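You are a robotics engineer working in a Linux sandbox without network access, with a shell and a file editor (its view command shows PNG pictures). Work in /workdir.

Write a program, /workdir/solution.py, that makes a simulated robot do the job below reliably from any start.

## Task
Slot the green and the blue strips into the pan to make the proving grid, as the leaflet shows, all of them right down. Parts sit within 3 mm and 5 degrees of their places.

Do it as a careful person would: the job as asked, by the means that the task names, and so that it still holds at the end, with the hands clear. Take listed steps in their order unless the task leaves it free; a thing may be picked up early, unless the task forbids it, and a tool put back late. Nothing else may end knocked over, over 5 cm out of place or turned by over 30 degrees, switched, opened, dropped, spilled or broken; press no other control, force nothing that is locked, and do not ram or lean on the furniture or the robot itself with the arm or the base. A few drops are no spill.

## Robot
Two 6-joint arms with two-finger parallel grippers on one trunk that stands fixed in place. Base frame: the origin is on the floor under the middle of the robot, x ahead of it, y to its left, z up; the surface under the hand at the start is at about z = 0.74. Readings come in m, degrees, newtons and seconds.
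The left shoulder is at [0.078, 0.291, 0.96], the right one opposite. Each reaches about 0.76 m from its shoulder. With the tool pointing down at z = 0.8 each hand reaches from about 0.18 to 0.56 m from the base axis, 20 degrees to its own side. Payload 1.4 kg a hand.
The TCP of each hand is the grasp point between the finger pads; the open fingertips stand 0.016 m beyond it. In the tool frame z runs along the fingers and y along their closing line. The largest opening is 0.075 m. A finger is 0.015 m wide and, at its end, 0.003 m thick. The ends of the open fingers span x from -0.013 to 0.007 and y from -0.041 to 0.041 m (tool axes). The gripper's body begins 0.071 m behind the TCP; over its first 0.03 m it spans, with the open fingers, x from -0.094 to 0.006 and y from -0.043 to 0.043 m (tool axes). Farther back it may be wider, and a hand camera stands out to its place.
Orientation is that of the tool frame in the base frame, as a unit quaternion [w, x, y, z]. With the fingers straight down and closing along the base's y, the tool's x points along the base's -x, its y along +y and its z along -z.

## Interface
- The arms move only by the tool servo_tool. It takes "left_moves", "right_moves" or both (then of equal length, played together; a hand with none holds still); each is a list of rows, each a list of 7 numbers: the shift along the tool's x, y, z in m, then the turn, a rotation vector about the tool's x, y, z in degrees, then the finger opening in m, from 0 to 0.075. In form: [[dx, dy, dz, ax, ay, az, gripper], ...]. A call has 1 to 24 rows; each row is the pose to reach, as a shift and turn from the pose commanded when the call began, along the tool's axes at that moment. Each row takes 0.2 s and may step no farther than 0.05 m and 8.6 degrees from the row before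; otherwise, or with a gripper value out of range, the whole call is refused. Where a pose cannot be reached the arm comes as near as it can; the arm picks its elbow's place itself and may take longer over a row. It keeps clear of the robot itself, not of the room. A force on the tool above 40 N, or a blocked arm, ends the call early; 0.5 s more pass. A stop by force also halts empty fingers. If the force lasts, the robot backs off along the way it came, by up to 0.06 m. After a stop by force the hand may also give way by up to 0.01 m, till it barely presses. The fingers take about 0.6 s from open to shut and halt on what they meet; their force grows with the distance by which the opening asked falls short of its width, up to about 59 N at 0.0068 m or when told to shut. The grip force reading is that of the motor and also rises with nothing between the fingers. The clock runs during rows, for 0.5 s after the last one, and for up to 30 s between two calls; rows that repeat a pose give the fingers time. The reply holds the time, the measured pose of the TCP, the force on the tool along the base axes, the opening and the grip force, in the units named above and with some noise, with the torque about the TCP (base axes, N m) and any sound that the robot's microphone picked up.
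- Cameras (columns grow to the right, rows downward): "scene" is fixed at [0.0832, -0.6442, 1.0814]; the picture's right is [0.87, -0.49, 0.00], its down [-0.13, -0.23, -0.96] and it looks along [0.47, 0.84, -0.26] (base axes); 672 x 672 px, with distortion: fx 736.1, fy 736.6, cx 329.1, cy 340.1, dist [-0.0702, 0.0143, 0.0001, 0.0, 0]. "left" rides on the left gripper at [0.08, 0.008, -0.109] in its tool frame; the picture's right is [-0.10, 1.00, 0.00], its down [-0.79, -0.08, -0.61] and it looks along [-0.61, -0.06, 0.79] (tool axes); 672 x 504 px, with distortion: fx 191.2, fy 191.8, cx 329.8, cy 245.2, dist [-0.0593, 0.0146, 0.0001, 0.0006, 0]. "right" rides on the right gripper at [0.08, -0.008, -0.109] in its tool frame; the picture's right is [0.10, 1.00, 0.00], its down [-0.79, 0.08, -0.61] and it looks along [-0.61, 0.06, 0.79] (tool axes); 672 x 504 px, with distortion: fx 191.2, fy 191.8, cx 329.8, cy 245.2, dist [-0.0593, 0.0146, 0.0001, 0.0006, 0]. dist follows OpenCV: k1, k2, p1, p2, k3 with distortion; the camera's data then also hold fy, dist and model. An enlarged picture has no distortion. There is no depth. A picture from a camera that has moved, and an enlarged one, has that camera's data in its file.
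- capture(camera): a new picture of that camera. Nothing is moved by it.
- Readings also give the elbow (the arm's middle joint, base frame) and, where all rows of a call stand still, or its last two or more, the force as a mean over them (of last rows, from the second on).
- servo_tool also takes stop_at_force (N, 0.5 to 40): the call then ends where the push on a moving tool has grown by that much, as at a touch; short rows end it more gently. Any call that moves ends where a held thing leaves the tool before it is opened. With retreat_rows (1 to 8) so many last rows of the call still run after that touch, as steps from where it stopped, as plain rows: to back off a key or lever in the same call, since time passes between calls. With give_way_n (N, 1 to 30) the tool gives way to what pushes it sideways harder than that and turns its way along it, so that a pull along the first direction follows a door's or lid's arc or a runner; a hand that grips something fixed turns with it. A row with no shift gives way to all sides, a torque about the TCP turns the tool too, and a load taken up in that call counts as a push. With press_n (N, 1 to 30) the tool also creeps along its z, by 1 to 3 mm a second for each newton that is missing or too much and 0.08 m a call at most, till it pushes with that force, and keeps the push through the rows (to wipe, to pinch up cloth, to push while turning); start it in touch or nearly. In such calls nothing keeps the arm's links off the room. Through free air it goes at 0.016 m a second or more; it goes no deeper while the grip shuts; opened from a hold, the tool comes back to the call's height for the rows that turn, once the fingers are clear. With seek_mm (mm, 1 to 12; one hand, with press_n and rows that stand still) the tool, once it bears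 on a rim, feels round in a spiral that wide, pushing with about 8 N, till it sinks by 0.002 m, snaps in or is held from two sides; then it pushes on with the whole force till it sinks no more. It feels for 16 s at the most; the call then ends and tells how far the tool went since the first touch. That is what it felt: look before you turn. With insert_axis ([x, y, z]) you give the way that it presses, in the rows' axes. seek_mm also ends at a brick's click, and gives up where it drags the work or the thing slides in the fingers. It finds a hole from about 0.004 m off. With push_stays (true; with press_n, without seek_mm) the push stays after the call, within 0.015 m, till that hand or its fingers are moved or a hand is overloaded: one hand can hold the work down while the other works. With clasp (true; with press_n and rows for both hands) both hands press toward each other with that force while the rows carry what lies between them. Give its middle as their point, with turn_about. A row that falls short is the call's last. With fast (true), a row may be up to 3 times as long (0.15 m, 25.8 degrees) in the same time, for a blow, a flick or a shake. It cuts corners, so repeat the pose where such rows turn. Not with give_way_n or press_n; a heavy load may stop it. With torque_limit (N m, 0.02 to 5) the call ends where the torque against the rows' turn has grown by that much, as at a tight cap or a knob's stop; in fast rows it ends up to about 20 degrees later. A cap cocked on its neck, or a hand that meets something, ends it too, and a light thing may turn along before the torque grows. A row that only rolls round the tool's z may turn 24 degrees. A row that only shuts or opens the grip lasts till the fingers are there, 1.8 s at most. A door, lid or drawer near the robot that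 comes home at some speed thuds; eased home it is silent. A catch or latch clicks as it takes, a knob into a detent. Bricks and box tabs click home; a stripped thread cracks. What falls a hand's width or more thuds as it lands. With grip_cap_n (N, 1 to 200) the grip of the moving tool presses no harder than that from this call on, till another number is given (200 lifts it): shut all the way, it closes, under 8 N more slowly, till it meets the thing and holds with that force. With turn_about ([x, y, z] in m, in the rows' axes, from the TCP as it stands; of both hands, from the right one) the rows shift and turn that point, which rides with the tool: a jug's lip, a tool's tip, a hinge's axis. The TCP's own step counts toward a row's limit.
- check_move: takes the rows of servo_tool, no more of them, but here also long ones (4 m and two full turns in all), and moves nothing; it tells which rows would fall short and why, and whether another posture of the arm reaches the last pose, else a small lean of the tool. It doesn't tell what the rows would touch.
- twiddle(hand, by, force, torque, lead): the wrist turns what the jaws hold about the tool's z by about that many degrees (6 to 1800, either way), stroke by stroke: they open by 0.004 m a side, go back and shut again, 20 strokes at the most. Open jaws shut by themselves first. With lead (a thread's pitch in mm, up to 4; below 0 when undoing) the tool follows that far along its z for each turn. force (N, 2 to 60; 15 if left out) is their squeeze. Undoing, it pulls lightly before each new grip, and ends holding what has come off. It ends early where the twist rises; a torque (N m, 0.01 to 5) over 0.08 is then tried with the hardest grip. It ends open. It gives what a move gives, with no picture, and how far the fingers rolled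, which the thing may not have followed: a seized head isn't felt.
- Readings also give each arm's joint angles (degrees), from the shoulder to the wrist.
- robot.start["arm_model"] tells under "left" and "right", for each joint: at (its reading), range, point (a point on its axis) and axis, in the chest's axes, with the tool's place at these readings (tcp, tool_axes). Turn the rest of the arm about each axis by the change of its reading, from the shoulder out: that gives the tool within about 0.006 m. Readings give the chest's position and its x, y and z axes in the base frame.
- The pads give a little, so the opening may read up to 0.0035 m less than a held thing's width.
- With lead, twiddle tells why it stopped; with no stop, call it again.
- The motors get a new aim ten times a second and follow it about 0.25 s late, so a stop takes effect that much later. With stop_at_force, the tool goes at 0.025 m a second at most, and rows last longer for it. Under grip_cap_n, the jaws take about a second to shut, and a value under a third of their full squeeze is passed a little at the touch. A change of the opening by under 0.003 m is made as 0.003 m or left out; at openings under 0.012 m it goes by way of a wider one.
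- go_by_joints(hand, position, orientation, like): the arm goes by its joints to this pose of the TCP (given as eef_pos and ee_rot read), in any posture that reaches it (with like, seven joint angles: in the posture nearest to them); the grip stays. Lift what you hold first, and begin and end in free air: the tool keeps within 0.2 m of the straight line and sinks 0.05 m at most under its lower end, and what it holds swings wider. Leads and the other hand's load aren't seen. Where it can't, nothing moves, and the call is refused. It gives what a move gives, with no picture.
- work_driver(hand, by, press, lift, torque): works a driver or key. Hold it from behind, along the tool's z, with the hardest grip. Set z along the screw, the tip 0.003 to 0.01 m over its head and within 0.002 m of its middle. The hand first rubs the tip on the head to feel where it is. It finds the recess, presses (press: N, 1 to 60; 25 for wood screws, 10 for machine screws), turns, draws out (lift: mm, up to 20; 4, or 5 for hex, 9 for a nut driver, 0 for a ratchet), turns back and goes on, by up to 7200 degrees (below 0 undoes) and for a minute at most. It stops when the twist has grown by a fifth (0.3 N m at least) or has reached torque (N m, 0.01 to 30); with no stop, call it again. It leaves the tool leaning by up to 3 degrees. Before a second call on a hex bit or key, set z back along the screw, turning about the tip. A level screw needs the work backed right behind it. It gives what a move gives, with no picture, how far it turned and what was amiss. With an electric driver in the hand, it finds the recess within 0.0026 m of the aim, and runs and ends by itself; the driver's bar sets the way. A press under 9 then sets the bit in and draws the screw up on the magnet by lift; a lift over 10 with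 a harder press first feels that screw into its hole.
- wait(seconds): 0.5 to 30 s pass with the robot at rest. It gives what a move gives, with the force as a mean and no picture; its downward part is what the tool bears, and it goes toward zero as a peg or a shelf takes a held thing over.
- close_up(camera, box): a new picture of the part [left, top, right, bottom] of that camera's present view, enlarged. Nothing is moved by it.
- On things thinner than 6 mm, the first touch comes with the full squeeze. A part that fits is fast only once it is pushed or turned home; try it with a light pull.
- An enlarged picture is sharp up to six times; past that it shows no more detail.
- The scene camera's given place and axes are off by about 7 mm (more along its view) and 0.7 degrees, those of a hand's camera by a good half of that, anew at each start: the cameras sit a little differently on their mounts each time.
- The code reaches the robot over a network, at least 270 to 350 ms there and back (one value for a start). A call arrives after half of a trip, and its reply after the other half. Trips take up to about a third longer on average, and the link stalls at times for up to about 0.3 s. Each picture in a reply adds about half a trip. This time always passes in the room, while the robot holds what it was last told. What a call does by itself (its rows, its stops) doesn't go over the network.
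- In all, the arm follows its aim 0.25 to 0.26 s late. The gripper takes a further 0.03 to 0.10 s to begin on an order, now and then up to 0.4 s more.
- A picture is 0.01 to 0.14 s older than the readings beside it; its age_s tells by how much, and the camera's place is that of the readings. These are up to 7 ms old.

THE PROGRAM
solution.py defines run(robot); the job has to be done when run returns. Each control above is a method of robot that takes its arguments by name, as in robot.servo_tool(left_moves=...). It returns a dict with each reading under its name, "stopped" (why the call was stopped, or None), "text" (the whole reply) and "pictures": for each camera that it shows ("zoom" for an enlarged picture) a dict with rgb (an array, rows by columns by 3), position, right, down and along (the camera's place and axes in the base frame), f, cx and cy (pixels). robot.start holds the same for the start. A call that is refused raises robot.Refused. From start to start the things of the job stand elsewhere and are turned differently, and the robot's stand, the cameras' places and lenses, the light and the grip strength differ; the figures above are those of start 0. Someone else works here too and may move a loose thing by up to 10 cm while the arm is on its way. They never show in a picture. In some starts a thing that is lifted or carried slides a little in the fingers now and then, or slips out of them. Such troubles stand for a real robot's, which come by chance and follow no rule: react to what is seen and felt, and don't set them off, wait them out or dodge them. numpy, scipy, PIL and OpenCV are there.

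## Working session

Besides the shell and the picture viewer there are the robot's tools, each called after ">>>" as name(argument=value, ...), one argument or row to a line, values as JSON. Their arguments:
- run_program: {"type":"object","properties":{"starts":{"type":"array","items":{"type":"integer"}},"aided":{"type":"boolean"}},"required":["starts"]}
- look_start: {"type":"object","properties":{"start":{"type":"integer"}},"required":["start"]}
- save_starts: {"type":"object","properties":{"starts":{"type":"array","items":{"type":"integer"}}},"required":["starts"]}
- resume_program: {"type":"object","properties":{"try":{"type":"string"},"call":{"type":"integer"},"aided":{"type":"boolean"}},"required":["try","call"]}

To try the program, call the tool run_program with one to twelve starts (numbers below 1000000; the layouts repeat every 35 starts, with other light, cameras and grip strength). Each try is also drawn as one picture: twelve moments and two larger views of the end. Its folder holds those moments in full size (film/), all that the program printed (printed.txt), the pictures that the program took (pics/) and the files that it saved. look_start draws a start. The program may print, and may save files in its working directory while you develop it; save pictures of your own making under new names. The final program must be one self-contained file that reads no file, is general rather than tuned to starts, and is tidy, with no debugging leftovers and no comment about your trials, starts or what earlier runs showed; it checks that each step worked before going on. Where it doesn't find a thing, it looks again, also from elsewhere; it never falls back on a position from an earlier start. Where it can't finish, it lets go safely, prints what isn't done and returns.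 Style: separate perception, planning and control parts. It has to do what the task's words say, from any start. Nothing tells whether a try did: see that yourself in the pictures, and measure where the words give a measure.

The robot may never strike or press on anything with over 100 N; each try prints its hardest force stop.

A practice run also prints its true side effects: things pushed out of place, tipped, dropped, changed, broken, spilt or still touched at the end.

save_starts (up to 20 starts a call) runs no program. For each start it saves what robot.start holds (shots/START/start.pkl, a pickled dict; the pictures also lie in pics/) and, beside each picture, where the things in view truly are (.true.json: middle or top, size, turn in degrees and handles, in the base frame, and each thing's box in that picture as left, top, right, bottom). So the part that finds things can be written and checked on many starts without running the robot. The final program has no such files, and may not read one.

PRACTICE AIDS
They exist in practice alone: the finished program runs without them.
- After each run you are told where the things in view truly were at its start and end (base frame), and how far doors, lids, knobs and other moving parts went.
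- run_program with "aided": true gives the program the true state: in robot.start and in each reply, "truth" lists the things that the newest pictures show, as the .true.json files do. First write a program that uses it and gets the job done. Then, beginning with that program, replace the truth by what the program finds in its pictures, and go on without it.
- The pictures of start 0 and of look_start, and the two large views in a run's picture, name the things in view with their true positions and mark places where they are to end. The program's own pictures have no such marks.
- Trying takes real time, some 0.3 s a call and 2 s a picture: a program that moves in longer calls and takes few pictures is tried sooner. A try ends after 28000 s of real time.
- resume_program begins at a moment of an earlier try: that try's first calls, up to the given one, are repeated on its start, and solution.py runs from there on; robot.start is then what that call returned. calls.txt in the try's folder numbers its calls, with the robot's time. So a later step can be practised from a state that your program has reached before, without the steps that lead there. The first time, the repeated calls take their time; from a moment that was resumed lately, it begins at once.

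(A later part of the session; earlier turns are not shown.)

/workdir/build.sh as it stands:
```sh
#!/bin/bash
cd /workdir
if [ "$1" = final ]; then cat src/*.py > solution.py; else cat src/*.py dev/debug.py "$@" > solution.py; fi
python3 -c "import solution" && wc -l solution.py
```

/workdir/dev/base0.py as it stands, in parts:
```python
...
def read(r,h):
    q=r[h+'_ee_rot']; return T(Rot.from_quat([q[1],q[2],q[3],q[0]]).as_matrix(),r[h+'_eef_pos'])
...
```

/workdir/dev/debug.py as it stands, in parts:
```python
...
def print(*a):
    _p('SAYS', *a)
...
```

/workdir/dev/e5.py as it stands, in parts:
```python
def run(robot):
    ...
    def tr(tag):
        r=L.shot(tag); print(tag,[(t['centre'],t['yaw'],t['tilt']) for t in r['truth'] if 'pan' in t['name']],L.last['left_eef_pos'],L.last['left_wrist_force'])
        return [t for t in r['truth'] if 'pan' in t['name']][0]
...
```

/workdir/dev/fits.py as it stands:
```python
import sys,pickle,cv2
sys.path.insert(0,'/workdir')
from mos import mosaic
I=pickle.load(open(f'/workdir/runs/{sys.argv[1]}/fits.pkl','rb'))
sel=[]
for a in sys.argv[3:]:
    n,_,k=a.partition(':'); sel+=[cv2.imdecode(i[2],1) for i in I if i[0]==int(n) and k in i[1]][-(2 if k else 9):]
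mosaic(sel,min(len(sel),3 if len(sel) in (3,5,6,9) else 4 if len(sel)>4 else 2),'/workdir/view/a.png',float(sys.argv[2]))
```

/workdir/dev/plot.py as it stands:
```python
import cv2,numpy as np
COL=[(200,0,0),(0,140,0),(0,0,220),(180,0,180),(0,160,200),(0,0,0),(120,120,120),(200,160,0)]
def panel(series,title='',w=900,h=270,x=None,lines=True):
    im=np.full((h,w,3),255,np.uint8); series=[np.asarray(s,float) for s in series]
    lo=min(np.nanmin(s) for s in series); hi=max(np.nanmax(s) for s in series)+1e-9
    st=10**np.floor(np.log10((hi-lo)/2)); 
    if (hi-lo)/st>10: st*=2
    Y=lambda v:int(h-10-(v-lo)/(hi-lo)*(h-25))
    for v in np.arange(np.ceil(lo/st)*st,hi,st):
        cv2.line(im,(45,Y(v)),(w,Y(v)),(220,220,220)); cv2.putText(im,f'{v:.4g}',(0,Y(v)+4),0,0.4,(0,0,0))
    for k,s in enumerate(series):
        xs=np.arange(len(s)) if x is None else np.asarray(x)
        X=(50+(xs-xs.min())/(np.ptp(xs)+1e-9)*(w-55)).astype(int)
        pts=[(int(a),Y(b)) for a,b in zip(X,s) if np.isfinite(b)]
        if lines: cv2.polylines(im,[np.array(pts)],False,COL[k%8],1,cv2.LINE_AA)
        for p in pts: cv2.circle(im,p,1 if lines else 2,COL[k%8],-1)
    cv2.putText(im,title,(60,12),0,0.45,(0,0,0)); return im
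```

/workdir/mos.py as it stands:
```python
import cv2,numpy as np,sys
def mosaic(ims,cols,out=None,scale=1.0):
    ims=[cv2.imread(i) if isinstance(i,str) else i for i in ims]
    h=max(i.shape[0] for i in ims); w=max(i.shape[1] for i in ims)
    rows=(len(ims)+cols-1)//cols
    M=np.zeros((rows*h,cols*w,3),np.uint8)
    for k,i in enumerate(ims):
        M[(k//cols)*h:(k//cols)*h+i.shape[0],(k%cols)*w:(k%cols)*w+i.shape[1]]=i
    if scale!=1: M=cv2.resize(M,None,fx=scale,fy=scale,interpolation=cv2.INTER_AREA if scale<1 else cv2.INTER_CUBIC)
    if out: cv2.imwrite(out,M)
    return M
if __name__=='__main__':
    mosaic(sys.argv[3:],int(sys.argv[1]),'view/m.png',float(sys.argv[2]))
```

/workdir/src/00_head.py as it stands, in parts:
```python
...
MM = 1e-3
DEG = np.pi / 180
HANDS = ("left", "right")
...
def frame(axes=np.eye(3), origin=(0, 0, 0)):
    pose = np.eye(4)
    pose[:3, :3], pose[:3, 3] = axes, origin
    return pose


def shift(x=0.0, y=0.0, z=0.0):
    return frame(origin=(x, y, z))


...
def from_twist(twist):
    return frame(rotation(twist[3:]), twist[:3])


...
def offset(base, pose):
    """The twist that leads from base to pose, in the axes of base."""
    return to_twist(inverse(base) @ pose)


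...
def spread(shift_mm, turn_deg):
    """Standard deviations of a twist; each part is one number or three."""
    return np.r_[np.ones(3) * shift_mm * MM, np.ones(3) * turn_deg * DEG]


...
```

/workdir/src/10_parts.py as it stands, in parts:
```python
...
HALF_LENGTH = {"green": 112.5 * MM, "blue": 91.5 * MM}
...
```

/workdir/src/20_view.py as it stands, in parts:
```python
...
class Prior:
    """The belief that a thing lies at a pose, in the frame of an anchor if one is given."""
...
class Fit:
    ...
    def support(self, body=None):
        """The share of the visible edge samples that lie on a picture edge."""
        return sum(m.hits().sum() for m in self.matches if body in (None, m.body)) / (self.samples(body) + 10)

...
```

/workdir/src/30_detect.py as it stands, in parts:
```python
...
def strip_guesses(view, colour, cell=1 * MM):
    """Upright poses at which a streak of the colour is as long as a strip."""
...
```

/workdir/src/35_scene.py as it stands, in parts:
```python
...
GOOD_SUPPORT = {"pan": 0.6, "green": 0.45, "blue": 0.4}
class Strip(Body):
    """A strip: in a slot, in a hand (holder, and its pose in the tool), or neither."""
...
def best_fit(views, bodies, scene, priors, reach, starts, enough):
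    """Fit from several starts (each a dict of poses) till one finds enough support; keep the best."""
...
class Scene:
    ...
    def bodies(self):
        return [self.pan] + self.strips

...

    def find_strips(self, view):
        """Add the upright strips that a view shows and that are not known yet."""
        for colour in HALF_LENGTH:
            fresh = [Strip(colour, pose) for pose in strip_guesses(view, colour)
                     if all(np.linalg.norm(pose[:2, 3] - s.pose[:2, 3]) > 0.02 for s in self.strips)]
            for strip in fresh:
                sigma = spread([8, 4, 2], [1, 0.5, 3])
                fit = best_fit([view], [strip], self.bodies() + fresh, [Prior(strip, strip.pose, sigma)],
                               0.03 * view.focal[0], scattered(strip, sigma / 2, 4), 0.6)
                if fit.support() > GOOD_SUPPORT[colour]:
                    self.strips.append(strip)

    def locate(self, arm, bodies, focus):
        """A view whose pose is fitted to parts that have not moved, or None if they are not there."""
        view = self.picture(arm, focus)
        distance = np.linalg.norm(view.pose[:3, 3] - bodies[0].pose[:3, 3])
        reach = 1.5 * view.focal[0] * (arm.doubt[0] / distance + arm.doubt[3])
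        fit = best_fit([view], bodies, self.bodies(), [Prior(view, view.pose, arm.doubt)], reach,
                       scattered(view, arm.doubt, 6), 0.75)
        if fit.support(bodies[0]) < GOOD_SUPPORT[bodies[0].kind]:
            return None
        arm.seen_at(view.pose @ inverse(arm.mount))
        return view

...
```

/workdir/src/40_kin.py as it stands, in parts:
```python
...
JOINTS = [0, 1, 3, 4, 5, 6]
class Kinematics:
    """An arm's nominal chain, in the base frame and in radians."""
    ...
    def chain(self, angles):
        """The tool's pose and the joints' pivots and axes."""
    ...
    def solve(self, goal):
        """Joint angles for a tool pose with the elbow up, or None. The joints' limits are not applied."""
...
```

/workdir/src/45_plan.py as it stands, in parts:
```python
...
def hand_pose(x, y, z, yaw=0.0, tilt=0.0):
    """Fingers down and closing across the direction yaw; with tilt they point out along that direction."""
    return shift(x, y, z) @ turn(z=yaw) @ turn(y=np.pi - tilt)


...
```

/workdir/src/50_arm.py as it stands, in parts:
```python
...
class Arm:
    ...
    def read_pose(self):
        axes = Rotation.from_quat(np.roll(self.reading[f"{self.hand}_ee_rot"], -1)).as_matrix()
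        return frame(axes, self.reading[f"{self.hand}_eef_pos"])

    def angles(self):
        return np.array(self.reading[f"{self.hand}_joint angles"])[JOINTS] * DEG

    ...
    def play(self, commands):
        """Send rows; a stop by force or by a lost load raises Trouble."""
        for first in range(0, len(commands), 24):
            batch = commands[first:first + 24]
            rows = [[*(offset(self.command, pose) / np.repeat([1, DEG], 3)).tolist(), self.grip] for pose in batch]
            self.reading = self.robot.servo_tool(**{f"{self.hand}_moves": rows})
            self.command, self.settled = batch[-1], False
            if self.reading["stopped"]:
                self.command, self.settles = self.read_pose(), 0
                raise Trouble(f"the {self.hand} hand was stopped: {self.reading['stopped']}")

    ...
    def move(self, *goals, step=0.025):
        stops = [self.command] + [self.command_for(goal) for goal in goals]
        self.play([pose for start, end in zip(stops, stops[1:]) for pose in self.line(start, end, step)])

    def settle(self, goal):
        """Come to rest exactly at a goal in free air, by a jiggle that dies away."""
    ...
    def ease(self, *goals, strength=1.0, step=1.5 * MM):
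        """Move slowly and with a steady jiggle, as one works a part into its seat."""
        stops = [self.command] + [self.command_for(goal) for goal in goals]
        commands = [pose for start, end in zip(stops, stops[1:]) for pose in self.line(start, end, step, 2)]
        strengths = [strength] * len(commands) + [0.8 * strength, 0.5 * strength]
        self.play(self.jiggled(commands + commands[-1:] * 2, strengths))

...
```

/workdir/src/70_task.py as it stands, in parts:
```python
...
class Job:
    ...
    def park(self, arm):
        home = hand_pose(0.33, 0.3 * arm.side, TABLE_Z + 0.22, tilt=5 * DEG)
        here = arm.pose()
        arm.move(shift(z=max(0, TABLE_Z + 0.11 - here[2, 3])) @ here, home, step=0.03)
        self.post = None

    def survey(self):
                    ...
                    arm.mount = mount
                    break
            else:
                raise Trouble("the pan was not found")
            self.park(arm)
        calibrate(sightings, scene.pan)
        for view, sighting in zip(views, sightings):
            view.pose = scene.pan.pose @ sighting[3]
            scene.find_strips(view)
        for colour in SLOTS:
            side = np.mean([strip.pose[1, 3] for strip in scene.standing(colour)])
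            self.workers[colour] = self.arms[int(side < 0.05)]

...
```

View /workdir/view/a.png

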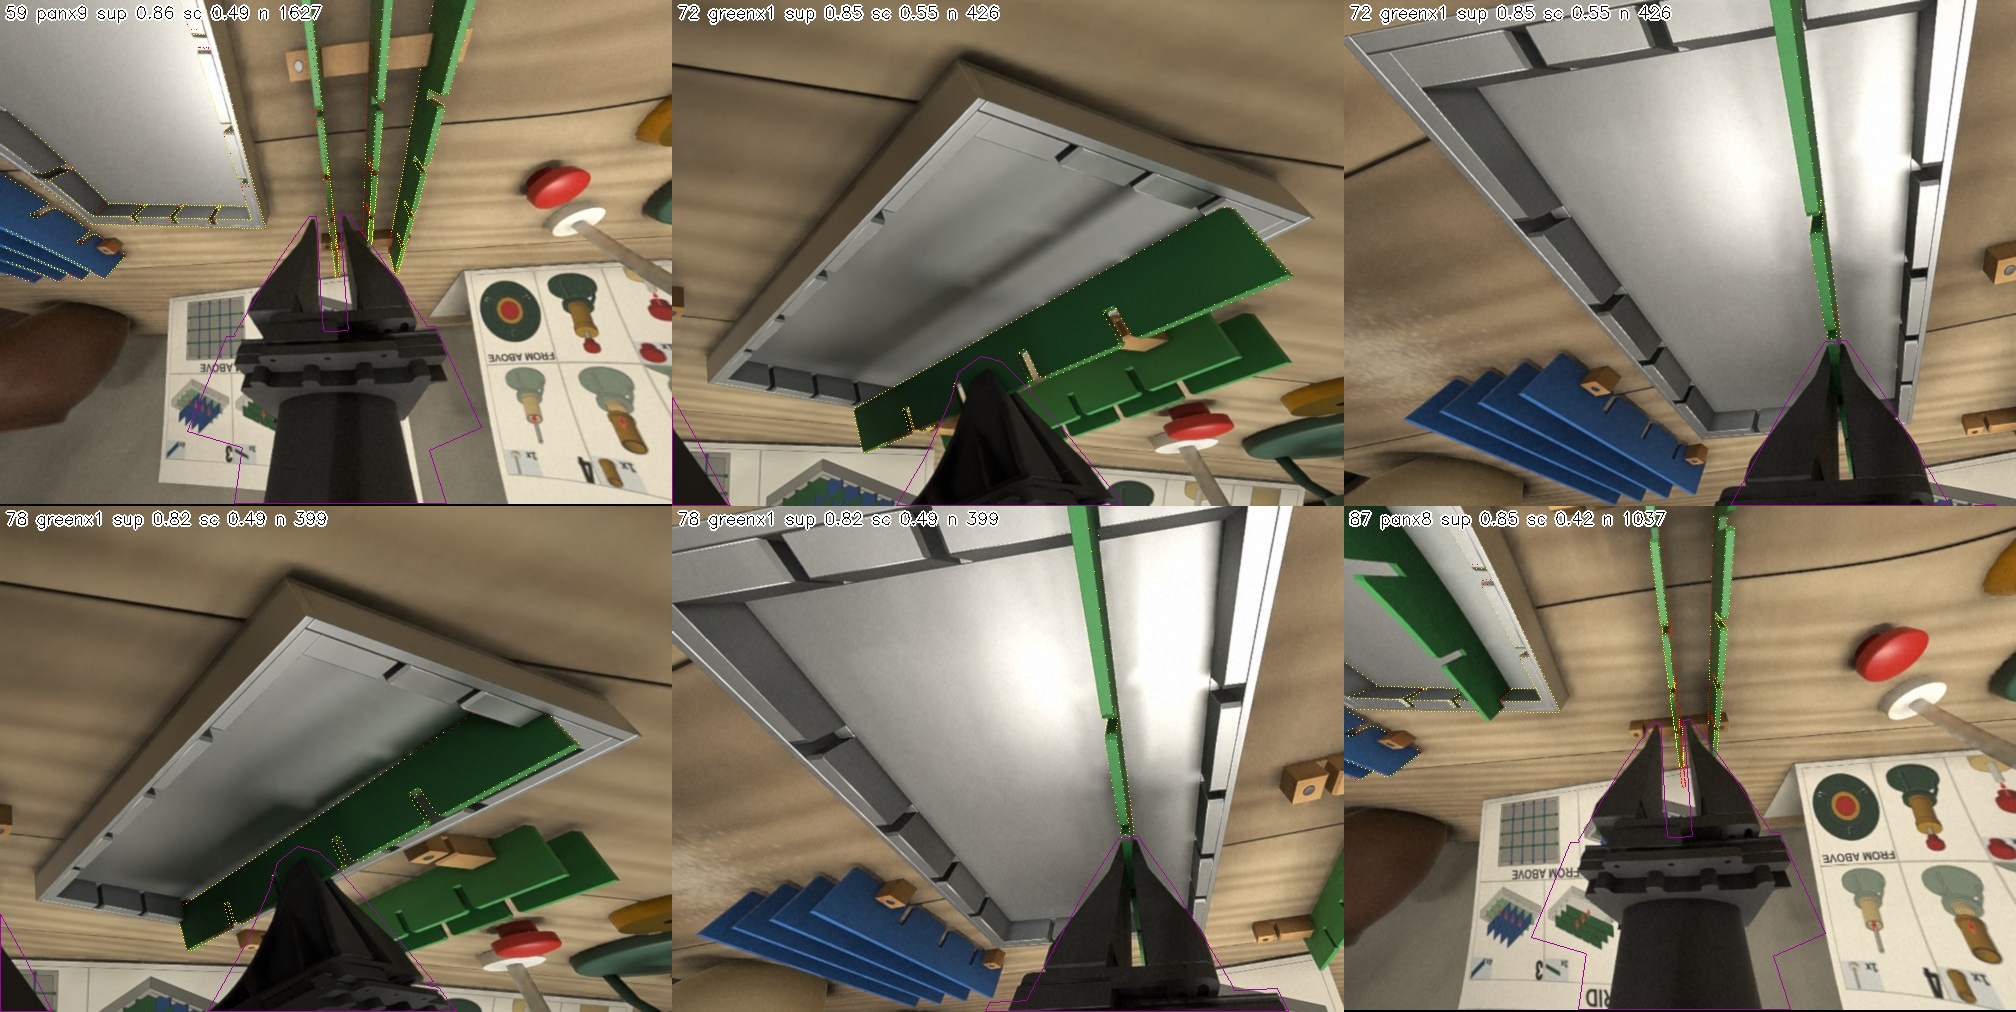

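```bash
cd /workdir && python3 - <<'E'
import re
s=open('src/35_scene.py').read()
a=s.index('    def find_strips'); b=s.index('    def locate(')
s=s[:a]+'''    def find_strips(self, views):
        """Add the upright strips that located views show and that are not known yet."""
        sigma = spread([20, 4, 2], [1, 0.5, 3])
        for view, colour in itertools.product(views, HALF_LENGTH):
            fresh = [Strip(colour, pose) for pose in strip_guesses(view, colour) if not self.is_taken(pose)]
            for strip in fresh:
                starts = [{strip: strip.pose @ shift(x * MM)} for x in (0, -12, 12, -30, 30, -42, 42)]
                fit = best_fit(views, [strip], self.bodies() + fresh, [Prior(strip, strip.pose, sigma)],
                               0.03 * view.focal[0], starts, 1)
                if fit.support() > GOOD_SUPPORT[colour] and not self.is_taken(strip.pose):
                    self.strips.append(strip)

    def is_taken(self, pose):
        return any(np.all(np.abs(offset(strip.pose, pose)[:2]) < (0.12, 0.018)) for strip in self.strips)

'''+s[b:]
open('src/35_scene.py','w').write(s)
s=open('src/70_task.py').read()
s=s.replace("""            scene.find_strips(view)
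""","""        scene.find_strips(views)
""")
open('src/70_task.py','w').write(s)
E
./build.sh
cat > tr.sh <<'E'
#!/bin/bash
for d in "$@"; do echo "== $d"; grep -v -e '   fit' -e '^  File' -e '^    ' runs/$d*/trace.txt | cut -c1-200; done
E
chmod +x tr.sh
```

```text
1216 solution.py
```

>>> run_program(
  starts=[0],
  aided=true,
)

```text
start 0: the program ran to its end; ended at 203 s after 92 calls; force stops 0; side effects: none; picture: runs/011_start0/film.png
truly, at the start (base frame, m): slotted pan middle [0.436, 0.055, 0.754], turned -9.0 degrees; long green strip middle [0.49, 0.21, 0.764], turned 0.0 degrees; long green strip middle [0.49, 0.246, 0.764], turned 0.0 degrees; long green strip middle [0.49, 0.282, 0.764], turned 0.0 degrees; short blue strip middle [0.49, -0.11, 0.764], turned 0.0 degrees; short blue strip middle [0.49, -0.146, 0.764], turned 0.0 degrees; short blue strip middle [0.49, -0.182, 0.764], turned 0.0 degrees; short blue strip middle [0.49, -0.218, 0.764], turned 0.0 degrees; small crock middle [0.535, -0.42, 0.812], turned 180.0 degrees; red knob middle [0.51, 0.425, 0.755], turned -90.0 degrees
truly, at the end (base frame, m): slotted pan middle [0.381, 0.024, 0.754], turned -9.0 degrees; long green strip middle [0.401, 0.061, 0.778], turned -8.0 degrees; long green strip middle [0.381, 0.024, 0.767], turned -9.0 degrees; long green strip middle [0.49, 0.282, 0.764], turned 0.0 degrees; short blue strip middle [0.49, -0.11, 0.764], turned 0.0 degrees; short blue strip middle [0.49, -0.146, 0.764], turned 0.0 degrees; short blue strip middle [0.49, -0.182, 0.764], turned 0.0 degrees; short blue strip middle [0.49, -0.218, 0.764], turned 0.0 degrees; small crock middle [0.535, -0.42, 0.812], turned 180.0 degrees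; proving grid leaflet middle [0.778, 0.085, 0.873], turned -82.0 degrees; red knob middle [0.51, 0.425, 0.755], turned -90.0 degrees
[92] CRASH Traceback (most recent call last):
  File "solution.py", line 1212, in run
    try: _run(spy)
         ~~~~^^^^^
  File "solution.py", line 1143, in run
    Job(robot).do()
    ~~~~~~~~~~~~
[92] END robot time 202.0 cpu 11
```

```bash
cd /workdir && sed -n 13,200p runs/011_start0/trace.txt | grep -v -e '^  ' | cut -c1-200; python3 dev/fits.py 011_start0 0.8 47:green 53:green 58:green 72:green
```

```text
[28]    fit Strip greenx1 sup 0.64 sc 0.44 n 1258 moved [ 5.4  0.8 -1.5 -0.3  0.5 -0.4] f=191 0.3s
[28]    fit Strip greenx1 sup 0.73 sc 0.45 n 1321 moved [ 6.2 -0.1 -1.4 -0.6 -0.1 -0.2] f=191 0.3s
[28]    fit Strip greenx1 sup 0.78 sc 0.48 n 1776 moved [ 7.1 -0.4 -0.4  0.1  0.  -0.3] f=191 0.4s
[28]    fit Strip bluex1 sup 0.65 sc 0.41 n 1551 moved [ 5.4  2.2  0.1  0.6 -0.1 -0.1] f=191 0.4s
[28]    fit Strip bluex1 sup 0.62 sc 0.38 n 1345 moved [ 5.9  2.9 -0.3  1.1 -0.2 -0.9] f=191 0.4s
[28]    fit Strip bluex1 sup 0.70 sc 0.43 n 1134 moved [ 2.9 -1.2 -0.3 -2.6 -0.2 -0.3] f=191 0.4s
[28]    fit Strip bluex1 sup 0.64 sc 0.41 n 1193 moved [-5.4  1.8 -0.7  2.8 -0.1 -0.4] f=191 0.4s
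[28] left dq [ 1.2 -0.1  0.  -0.9 -0.4 -1.9] mount [-3.2 -0.4 -0.9  0.   0.2  0.1]
[28] right dq [-0.9  0.7 -0.5  2.   0.3  0.1] mount [ 0.7 -1.4 -0.6  0.1  0.2 -0. ]
[28] pan [435.1  49.7 740. ] ypr [170.5  -0.    0. ]
[28] green [493.6 276.7 742.5] ypr [179.2   0.5  -0.3]
[28] green [492.8 240.7 742.6] ypr [179.2  -0.1  -0.6]
[28] green [491.9 203.6 743.6] ypr [179.1   0.    0.1]
[28] blue [ 487.1 -116.5  744.1] ypr [179.1  -0.1   0.6]
[28] blue [ 486.6 -152.9  743.7] ypr [179.1  -0.2   1.1]
[28] blue [ 485.6 -186.3  743.7] ypr [179.1  -0.2  -2.6]
[28] blue [ 485.9 -226.4  743.3] ypr [179.   -0.1   2.8]
[31]    fit View panx1 sup 0.12 sc 0.07 n 637 moved [ 0.1  2.2 -0.4 -0.9  0.3 -0.6] f=480 0.3s
[32]    fit View panx1 sup 0.88 sc 0.65 n 746 moved [ 0.  -0.5  0.7  0.1 -0.2 -0.2] f=191 0.0s
[32] FIND_PAN [377.5  17.8 740. ] ypr [170.4   0.   -0. ]
[33]    fit View panx1 sup 0.91 sc 0.66 n 744 moved [ 0.  -0.6  0.9  0.1 -0.2 -0.2] f=383 0.1s
[34] POST [ 310.  -182.2  880. ] ypr [180.  25. 180.]
[40]    fit View panx8 sup 0.86 sc 0.42 n 1436 moved [ 2.6  2.4 -2.8  0.6  0.1 -0.1] f=191 0.5s
[40]    fit Strip greenx1 sup 0.70 sc 0.37 n 291 moved [-1.4 -2.6  0.2 -3.1 -0.1  0.1] f=191 0.0s
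[40]    fit Strip greenx1 sup 0.79 sc 0.43 n 306 moved [ 1.8  0.2  0.6  0.6 -0.  -0.6] f=191 0.0s
[40]    fit Strip greenx1 sup 0.59 sc 0.32 n 212 moved [ 1.9  0.5 -0.2  0.2 -0.  -0.3] f=191 0.1s
[44] PICKED green [490.5 201.  743.8] ypr [-0.8 -0.1 -3.2] opening 0.003 58.6
[48]    fit View panx1 sup 0.89 sc 0.62 n 677 moved [-2.1 -3.4 -2.4 -0.2 -0.1 -0.2] f=396 0.1s
[49]    fit View panx1 sup 0.92 sc 0.65 n 908 moved [-1.9 -2.2  2.5 -0.4 -0.1  0.1] f=282 0.0s
[49]    fit Strip greenx1 sup 0.80 sc 0.48 n 428 moved [-1.5 -0.2  1.8 -0.1  0.9  0.4] f=396 0.0s
[49] WATCH green [-1.7 -2.  35.8  0.   0.7  0.1] ends [-2.1 -1.8 37.2 34.5] tool [ 3.9  0.1 35. ] ypr [179.6  11.6 179.9] F [-1.0, -0.8, -0.8]
[52]    fit View panx1 sup 0.80 sc 0.55 n 614 moved [-0.  -0.1  0.  -0.   0.   0. ] f=397 0.1s
[53]    fit View panx1 sup 0.91 sc 0.65 n 893 moved [ 0.2  0.2 -0.1 -0.  -0.   0. ] f=271 0.1s
[53]    fit Strip greenx1 sup 0.72 sc 0.47 n 425 moved [-0.1 -0.  -0.3 -0.1  0.2  0. ] f=397 0.0s
[53] WATCH green [-0.9  0.2 26.3  0.   0.2 -0. ] ends [ 0.3  0.1 26.7 25.9] tool [ 3.9  0.1 35.3] ypr [179.6  11.7 179.9] F [0.7, 0.6, -0.1]
[55]    fit View panx1 sup 0.89 sc 0.60 n 533 moved [ 0.   0.  -0.1  0.  -0.   0. ] f=397 0.0s
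[56]    fit View panx1 sup 0.90 sc 0.64 n 829 moved [-0.8  0.3 -0.4 -0.1  0.   0.1] f=250 0.1s
[56]    fit Strip greenx1 sup 0.79 sc 0.53 n 425 moved [ 0.1  0.1  0.3  0.1 -0.2 -0. ] f=397 0.0s
[56] WATCH green [ 5.3 -0.9 18.1  0.1 -1.6 -0.3] ends [-0.4 -1.5 15.1 21.2] tool [ 3.9  0.1 35. ] ypr [179.7  11.6 180. ] F [-1.4, 0.5, 0.9]
[58]    fit View panx1 sup 0.87 sc 0.59 n 562 moved [-0.  -0.1 -0.  -0.   0.   0. ] f=397 0.1s
[59]    fit View panx1 sup 0.91 sc 0.62 n 722 moved [ 0.2  0.  -0.3 -0.3  0.1 -0.1] f=219 0.0s
[59]    fit Strip greenx1 sup 0.81 sc 0.53 n 424 moved [ 0.2  0.  -0.   0.1 -0.2  0.2] f=397 0.0s
[59] WATCH green [13.9 -2.3 14.9  0.1 -3.6  0.6] ends [-3.5 -1.1  7.7 22. ] tool [ 3.8  0.1 35. ] ypr [ 179.4   11.4 -179.9] F [-2.5, 1.9, 7.7]
[63]    fit View panx1 sup 0.90 sc 0.61 n 569 moved [-0.6 -0.2  0.3  0.   0.1  0.1] f=397 0.1s
[64]    fit View panx1 sup 0.92 sc 0.67 n 946 moved [-0.7 -0.9  0.6  0.3 -0.2  0.1] f=308 0.1s
[64]    fit Strip greenx1 sup 0.80 sc 0.54 n 646 moved [ 2.1  0.3 -3.9 -0.1 -2.4  0.1] f=397 0.0s
[64] WATCH green [16.2 -1.9 11.1  0.1 -6.   0.7] ends [-3.2 -0.7 -0.7 22.9] tool None F [1.7, -1.7, -0.9]
[68]    fit View panx7 sup 0.79 sc 0.39 n 961 moved [ 3.6  3.1 -3.5  0.3  0.1 -0. ] f=191 0.4s
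[68]    fit Strip greenx1 sup 0.65 sc 0.37 n 291 moved [ 0.3 -2.4  0.1 -3.2 -0.1  0.1] f=191 0.1s
[68]    fit Strip greenx1 sup 0.65 sc 0.33 n 222 moved [-0.1 -0.2  0.   0.  -0.   0.1] f=191 0.1s
[72] PICKED green [491.2 237.8 742.5] ypr [-1.   0.  -2.8] opening 0.003 58.9
[76]    fit View panx1 sup 0.88 sc 0.59 n 508 moved [ 0.4  0.  -0.1 -0.  -0.1 -0.1] f=397 0.0s
[77]    fit View panx1 sup 0.93 sc 0.66 n 836 moved [-2.7 -2.8  3.7 -0.3  0.  -0.1] f=252 0.1s
[77]    fit Strip greenx1 sup 0.86 sc 0.53 n 432 moved [-1.4 -0.2  4.7  0.   0.6  0.3] f=397 0.0s
[77] WATCH green [ 0.4 -3.1 38.2 -0.1  0.4  0.4] ends [-3.9 -2.3 39.  37.3] tool [ 4.4  0.1 33.8] ypr [ 179.7   11.6 -180. ] F [0.9, -0.4, -0.7]
[80]    fit View panx1 sup 0.87 sc 0.57 n 524 moved [-0.8 -0.2  0.2  0.   0.1  0.2] f=397 0.0s
[81]    fit View panx1 sup 0.92 sc 0.66 n 810 moved [ 0.6  0.1  0.1  0.  -0.1 -0. ] f=208 0.1s
[81]    fit Strip greenx1 sup 0.80 sc 0.48 n 419 moved [-0.1  0.1  0.3 -0.   0.1  0. ] f=397 0.0s
[81] WATCH green [-0.6  0.3 26.7  0.2  0.2 -0.3] ends [ 0.9 -0.3 27.2 26.3] tool [ 4.4  0.1 33.5] ypr [ 179.7   11.7 -180. ] F [0.1, 0.8, 0.5]
[83]    fit View panx1 sup 0.88 sc 0.59 n 537 moved [ 0.2  0.  -0.1 -0.  -0.  -0. ] f=397 0.0s
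[84]    fit View panx1 sup 0.93 sc 0.66 n 778 moved [-1.1 -0.  -0.8 -0.1  0.1  0.2] f=185 0.1s
[84]    fit Strip greenx1 sup 0.86 sc 0.53 n 414 moved [ 0.1  0.  -0.2  0.1 -0.1  0. ] f=397 0.0s
[84] WATCH green [ 1.3 -0.4 19.   0.3 -0.6 -0.1] ends [-0.3 -0.6 17.8 20.3] tool [ 4.4  0.1 33.7] ypr [ 179.7   11.6 -179.9] F [-1.3, 1.8, 1.6]
[86]    fit View panx1 sup 0.87 sc 0.58 n 534 moved [ 0.  -0.1 -0.1 -0.   0.   0. ] f=397 0.0s
[87]    fit View panx1 sup 0.92 sc 0.66 n 775 moved [ 0.1  0.2 -0.4 -0.2 -0.1  0. ] f=185 0.0s
[87]    fit Strip greenx1 sup 0.87 sc 0.53 n 408 moved [ 0.3  0.  -0.   0.1 -0.6  0.2] f=397 0.0s
[87] WATCH green [ 1.3 -0.3 16.6  0.9 -1.9  0. ] ends [-0.3 -0.4 12.8 20.3] tool [ 4.5  0.1 33.6] ypr [ 179.5   11.  -179.8] F [-4.2, 1.9, 7.7]
[91]    fit View panx1 sup 0.84 sc 0.56 n 540 moved [-0.1 -0.2  0.2 -0.   0.   0. ] f=397 0.0s
[92]    fit View panx1 sup 0.92 sc 0.65 n 888 moved [-0.8 -0.9  0.6  0.1  0.  -0.1] f=303 0.0s
[92]    fit Strip greenx1 sup 0.38 sc 0.24 n 634 moved [-0.5  0.8 -1.5 -1.2 -0.8  0.1] f=397 0.3s
[92] CRASH Traceback (most recent call last):
<run_path>.Trouble: the strip is not in sight

[92] END robot time 202.0 cpu 11
```

View /workdir/runs/011_start0/film.png

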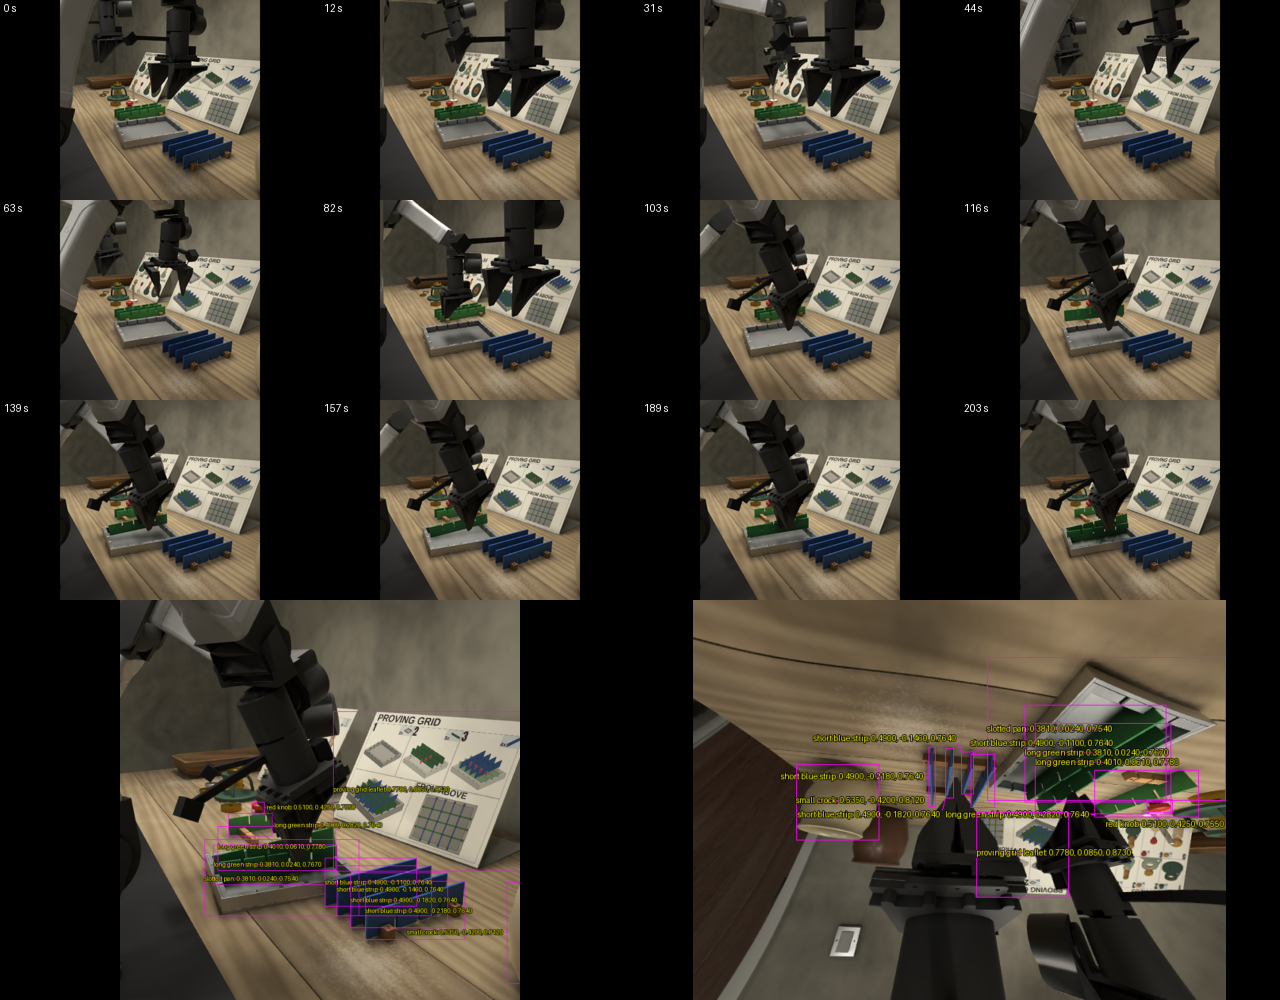

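```bash
cd /workdir && cat > dev/an8.py <<'E'
from lib import *
for run in sys.argv[1:]:
  L=pickle.load(open(glob.glob(f'runs/{run}*/log.pkl')[0],'rb'))
  st=L[0][2]
  def rp(r,h): return frame(Rotation.from_quat(np.roll(r[h+'_ee_rot'],-1)).as_matrix(),r[h+'_eef_pos'])
  for h in HANDS:
    K=Kinematics(st,h); cmd=rp(st,h); D=[];T=[]
    for n,kw,r in L[1:]:
        if n=='servo_tool' and h+'_moves' in kw:
            cmd=cmd@from_twist(np.array(kw[h+'_moves'][-1][:6])*np.repeat([1,DEG],3))
            q=np.array(r[h+'_joint angles'])[JOINTS]*DEG; P,piv,ax=K.chain(q)
            J=np.vstack([np.cross(ax,P[:3,3]-piv).T,ax.T])
            a,b=K.solve(cmd),K.solve(rp(r,h))
            if a is None: continue
            D.append(b-a); T.append(J.T@np.r_[r[h+'_wrist_force'],r[h+'_moment']])
    D=np.array(D);T=np.array(T)
    print(run,h,len(D))
    for j in range(6):
        p=np.polyfit(D[:,j],T[:,j],1); print('  ',j,'K',round(p[0],1),'off deg',round(-p[1]/p[0]/DEG,2),'res',round(np.std(T[:,j]-np.polyval(p,D[:,j])),3),'range',D[:,j].min()/DEG//.1/10,D[:,j].max()/DEG//.1/10)
E
python3 dev/an8.py 010 011; cat dev/e4.py dev/e5.py | head -40
```

```text
010 left 59
   0 K 49.2 off deg 0.01 res 0.291 range -1.3 0.5
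   1 K 29.4 off deg 0.27 res 0.691 range -2.2 1.1
   2 K 58.7 off deg 0.1 res 0.457 range -2.2 1.6
   3 K 10.5 off deg -0.32 res 0.365 range -6.0 1.7
   4 K 11.3 off deg -0.11 res 0.11 range -0.6 2.2
   5 K 4.1 off deg 0.16 res 0.046 range -1.2 0.6
010 right 10
   0 K 41.6 off deg 0.05 res 0.199 range -0.4 0.5
   1 K -14.0 off deg 0.49 res 0.315 range -0.8 0.9
   2 K 75.1 off deg -0.17 res 0.349 range -0.8 0.7
   3 K -53.2 off deg 0.11 res 0.413 range -0.6 0.5
   4 K -13.5 off deg -0.01 res 0.069 range -0.7 0.3
   5 K 1.7 off deg 0.81 res 0.045 range -0.4 0.3
011 left 45
   0 K 16.0 off deg -0.24 res 0.239 range -0.6 0.5
   1 K 35.0 off deg -0.01 res 0.631 range -2.8 1.1
   2 K 26.7 off deg 0.16 res 0.505 range -1.1 1.3
   3 K 7.8 off deg -0.19 res 0.402 range -0.9 3.3
   4 K 2.9 off deg -0.08 res 0.122 range -0.7 1.6
   5 K 4.3 off deg -0.02 res 0.049 range -0.6 0.6
011 right 10
   0 K 38.5 off deg -0.02 res 0.164 range -0.3 0.4
   1 K -16.6 off deg 0.03 res 0.306 range -0.8 0.9
   2 K 65.5 off deg -0.06 res 0.28 range -0.8 0.7
   3 K -55.2 off deg 0.05 res 0.329 range -0.6 0.6
   4 K 5.1 off deg 0.21 res 0.082 range -0.7 0.4
   5 K -0.8 off deg -0.91 res 0.034 range -0.5 0.3
def run(robot):
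    rng=np.random.default_rng(0)
    L=Arm(robot,'left'); R=Arm(robot,'right')
    R.go(tool([0.33,-0.3,1.0],0,0)); L.go(tool([0.33,0.3,1.0],0,0))
    for A,p in [(L,[0.42,0.07,0.87]),(R,[0.44,-0.13,0.87])]:
        K=Kinematics(robot.start,A.h); P0=tool(p,0,10); A.go(P0)
        amp=np.array([0.4,1.1,1.1,0.9,0.6,0.6])*DEG
        for name,seq in [('none',[0]*3),('c1',[1,-1]*5+[0]),('c1.5',[1.5,-1.5]*5+[0]),('d1.5',[1.5*(1-k/12)*(-1)**k for k in range(13)]),('d2.5',[2.5*(1-k/12)*(-1)**k for k in range(13)]),('D2',[(2-1.6*k/22)*(-1)**k for k in range(23)]+[0]),('s1.6',[(1.6-1.3*(k//2)/10)*(-1)**(k//2) for k in range(22)]+[0])]:
            E=[]
            for i in range(10):
                P=P0@from_twist(rng.normal(size=6)*spread(3,0.6)); q=K.solve(P)
                r=A.path([K.pose(q+amp*np.array([1,1,-1,1,1,1])*s) for s in seq],tag=name)
                M=read(r,A.h); E.append(np.r_[(M[:3,3]-P[:3,3])/MM,(K.solve(M)-q)/DEG])
            print(A.h,name,np.mean(E,0).round(2),np.std(E,0).round(2))
def run(robot):
    L=Arm(robot,'left'); R=Arm(robot,'right')
    def tr(tag):
        r=L.shot(tag); print(tag,[(t['centre'],t['yaw'],t['tilt']) for t in r['truth'] if 'pan' in t['name']],L.last['left_eef_pos'],L.last['left_wrist_force'])
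        return [t for t in r['truth'] if 'pan' in t['name']][0]
    L.go(tool([0.33,0.3,1.0],0,0)); L.go(tool([0.45,0.06,0.9],0,15)); t=tr('a')
    L.go(tool([t['centre'][0]-0.04,t['centre'][1],0.83],0,20)); t=tr('b')
    L.go(tool([t['centre'][0]-0.04,t['centre'][1],0.83],0,20)); t=tr('b')
    x,y=t['centre'][0]-0.04,t['centre'][1]
    L.go(tool([x,y,0.772],0,20),step=0.01); tr('c')
    for k in range(1,8):
        L.go(tool([x-0.04*k,y,0.772],0,20),step=0.005); tr('d')
    L.go(tool([x-0.225,y,0.772],0,20),step=0.005)
    L.go(tool([x-0.225,y,0.9],0,20)); tr('e')
```

```bash
cd /workdir && cat > dev/e6.py <<'E'

def _run(robot):
    np.set_printoptions(precision=2)
    job = Job(robot); rng = np.random.default_rng(0)
    for a in job.arms: job.park(a)
    for A, p, yaw in [(job.arms[0], (0.40, 0.07, 0.87), 0), (job.arms[1], (0.40, 0.03, 0.87), 85 * DEG)]:
        P0 = hand_pose(*p, yaw=yaw, tilt=10 * DEG); K = A.kinematics
        A.settle(P0); A.settle(P0)
        for strength, step in [(0, 1.5), (0.7, 1.5), (1.0, 1.5), (1.0, 0.6), (1.3, 1.5), (1.3, 0.6), (1.6, 1.0)]:
            E = []
            for i in range(5):
                P = P0 @ from_twist(rng.normal(size=6) * spread(3, 0.6)); A.settle(P)
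                G = shift(z=-0.008) @ P
                A.ease(G, strength=strength, step=step * MM)
                M = A.read_pose(); E.append(np.r_[(M[:3, 3] - G[:3, 3]) / MM, (K.solve(M) - K.solve(G)) / DEG])
            print(A.hand, strength, step, np.mean(E, 0), np.std(E, 0))
        print('dq', (K.solve(G) - K.solve(P)) / DEG)
        job.park(A)
    for A in job.arms:
        A.grip = 0.0
        P = hand_pose(0.3, 0.3 * A.side, 0.76, tilt=10 * DEG)
        A.move(shift(z=0.03) @ P); A.move(shift(z=-0.03) @ P, step=0.005)
        for i in range(30):
            A.move(shift(z=-0.03) @ P @ from_twist(rng.normal(size=6) * spread(8, 3)), step=0.008)
        A.move(shift(z=0.05) @ P)
E
./build.sh dev/e6.py
```

```text
1241 solution.py
```

>>> run_program(
  starts=[0,3],
  aided=true,
)

```text
start 0: the program ran to its end; ended at 684 s after 224 calls; force stops 1, the hardest at 42 N; side effects: none; picture: runs/012_start0/film.png
truly, at the start (base frame, m): slotted pan middle [0.436, 0.055, 0.754], turned -9.0 degrees; long green strip middle [0.49, 0.21, 0.764], turned 0.0 degrees; long green strip middle [0.49, 0.246, 0.764], turned 0.0 degrees; long green strip middle [0.49, 0.282, 0.764], turned 0.0 degrees; short blue strip middle [0.49, -0.11, 0.764], turned 0.0 degrees; short blue strip middle [0.49, -0.146, 0.764], turned 0.0 degrees; short blue strip middle [0.49, -0.182, 0.764], turned 0.0 degrees; short blue strip middle [0.49, -0.218, 0.764], turned 0.0 degrees; small crock middle [0.535, -0.42, 0.812], turned 180.0 degrees; red knob middle [0.51, 0.425, 0.755], turned -90.0 degrees
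truly, at the end (base frame, m): slotted pan middle [0.436, 0.055, 0.754], turned -9.0 degrees; long green strip middle [0.49, 0.21, 0.764], turned 0.0 degrees; long green strip middle [0.49, 0.246, 0.764], turned 0.0 degrees; long green strip middle [0.49, 0.282, 0.764], turned 0.0 degrees; short blue strip middle [0.49, -0.11, 0.764], turned 0.0 degrees; short blue strip middle [0.49, -0.146, 0.764], turned 0.0 degrees; short blue strip middle [0.49, -0.182, 0.764], turned 0.0 degrees; short blue strip middle [0.49, -0.218, 0.764], turned 0.0 degrees; red knob middle [0.51, 0.425, 0.755], turned -90.0 degrees; brass screw cap middle [0.455, 0.495, 0.747], turned -90.0 degrees; small crock middle [0.535, -0.42, 0.812], turned 180.0 degrees; plunger middle [0.565, 0.495, 0.794], turned -90.0 degrees; press stand middle [0.515, 0.62, 0.781], turned -90.0 degrees
[ 0.36  0.07  1.1  -0.03 -0.15  0.02 -0.04 -0.02  0.04] [0.63 0.74 0.83 0.05 0.16 0.3  0.13 0.07 0.05]
[173] SAYS right 1.0 0.6 [-0.06 -0.23 -0.51 -0.03 -0.19  0.45 -0.39 -0.03  0.09] [0.32 0.66 1.3  0.06 0.11 0.22 0.17 0.07 0.06]
[188] SAYS right 1.3 1.5 [-0.22  0.13  1.92  0.03 -0.31  0.12  0.   -0.01  0.01] [0.77 0.17 0.86 0.08 0.14 0.21 0.16 0.09 0.05]
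[203] SAYS right 1.3 0.6 [-0.12  0.35  0.67  0.03 -0.26  0.31 -0.27 -0.04 -0.03] [0.48 0.33 0.43 0.06 0.1  0.22 0.13 0.12 0.14]
[218] SAYS right 1.6 1.0 [ 0.13  0.48  0.71  0.01 -0.14  0.1  -0.17 -0.03  0.19] [0.84 0.59 0.86 0.08 0.21 0.32 0.22 0.07 0.1 ]
[218] SAYS dq [-0.    0.14  1.56 -1.7  -0.   -0.  ]
[224] CRASH Traceback (most recent call last):
  File "solution.py", line 1212, in run
    try: _run(spy)
         ~~~~^^^^^
  File "solution.py", line 1240, in _run
    A.move(shift(z=-0.03) @ P @ fr
[224] END robot time 683.6 cpu 1

start 3: the program ran to its end; ended at 686 s after 224 calls; force stops 1, the hardest at 42 N; side effects: none; picture: runs/012_start3/film.png
truly, at the start (base frame, m): slotted pan middle [0.577, 0.057, 0.754], turned -100.0 degrees; long green strip middle [0.54, 0.21, 0.764], turned 0.0 degrees; long green strip middle [0.54, 0.246, 0.764], turned 0.0 degrees; long green strip middle [0.54, 0.282, 0.764], turned 0.0 degrees; short blue strip middle [0.54, -0.11, 0.764], turned 0.0 degrees; short blue strip middle [0.54, -0.146, 0.764], turned 0.0 degrees; short blue strip middle [0.54, -0.182, 0.764], turned 0.0 degrees; short blue strip middle [0.54, -0.218, 0.764], turned 0.0 degrees; brass screw cap middle [0.505, 0.495, 0.747], turned -90.0 degrees; small crock middle [0.585, -0.42, 0.812], turned 180.0 degrees; red knob middle [0.56, 0.425, 0.755], turned -90.0 degrees; press stand middle [0.565, 0.62, 0.781], turned -90.0 degrees; plunger middle [0.615, 0.495, 0.794], turned -90.0 degrees; brass noodle die middle [0.505, 0.745, 0.745], turned -90.0 degrees
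truly, at the end (base frame, m): slotted pan middle [0.577, 0.057, 0.754], turned -100.0 degrees; long green strip middle [0.54, 0.21, 0.764], turned 0.0 degrees; long green strip middle [0.54, 0.246, 0.764], turned 0.0 degrees; long green strip middle [0.54, 0.282, 0.764], turned 0.0 degrees; short blue strip middle [0.54, -0.11, 0.764], turned 0.0 degrees; short blue strip middle [0.54, -0.146, 0.764], turned 0.0 degrees; short blue strip middle [0.54, -0.182, 0.764], turned 0.0 degrees; short blue strip middle [0.54, -0.218, 0.764], turned 0.0 degrees; brass screw cap middle [0.505, 0.495, 0.747], turned -90.0 degrees; red knob middle [0.56, 0.425, 0.755], turned -90.0 degrees; small crock middle [0.585, -0.42, 0.812], turned 180.0 degrees; plunger middle [0.615, 0.495, 0.794], turned -90.0 degrees; press stand middle [0.565, 0.62, 0.781], turned -90.0 degrees
[ 0.26 -0.17  0.86 -0.01 -0.15  0.09 -0.06  0.1   0.08] [0.57 0.48 0.81 0.08 0.07 0.16 0.13 0.07 0.08]
[173] SAYS right 1.0 0.6 [-0.14  0.13  1.45  0.02 -0.23  0.08  0.01 -0.01  0.  ] [0.73 0.64 0.71 0.05 0.16 0.36 0.19 0.03 0.06]
[188] SAYS right 1.3 1.5 [ 0.46  0.85  1.48  0.04 -0.13 -0.1  -0.04 -0.01 -0.07] [0.74 0.97 1.84 0.07 0.14 0.25 0.14 0.06 0.1 ]
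[203] SAYS right 1.3 0.6 [-0.06  0.09  1.21 -0.01 -0.25  0.17 -0.09 -0.06 -0.02] [0.3  0.74 0.67 0.05 0.14 0.2  0.17 0.09 0.07]
[218] SAYS right 1.6 1.0 [ 0.33  0.12 -0.37  0.02 -0.09  0.26 -0.32  0.09 -0.01] [0.96 0.95 1.27 0.03 0.16 0.53 0.23 0.1  0.08]
[218] SAYS dq [-0.    0.14  1.56 -1.7  -0.   -0.  ]
[224] CRASH Traceback (most recent call last):
  File "solution.py", line 1212, in run
    try: _run(spy)
         ~~~~^^^^^
  File "solution.py", line 1240, in _run
    A.move(shift(z=-0.03) @ P @ fr
[224] END robot time 686.1 cpu 1
```

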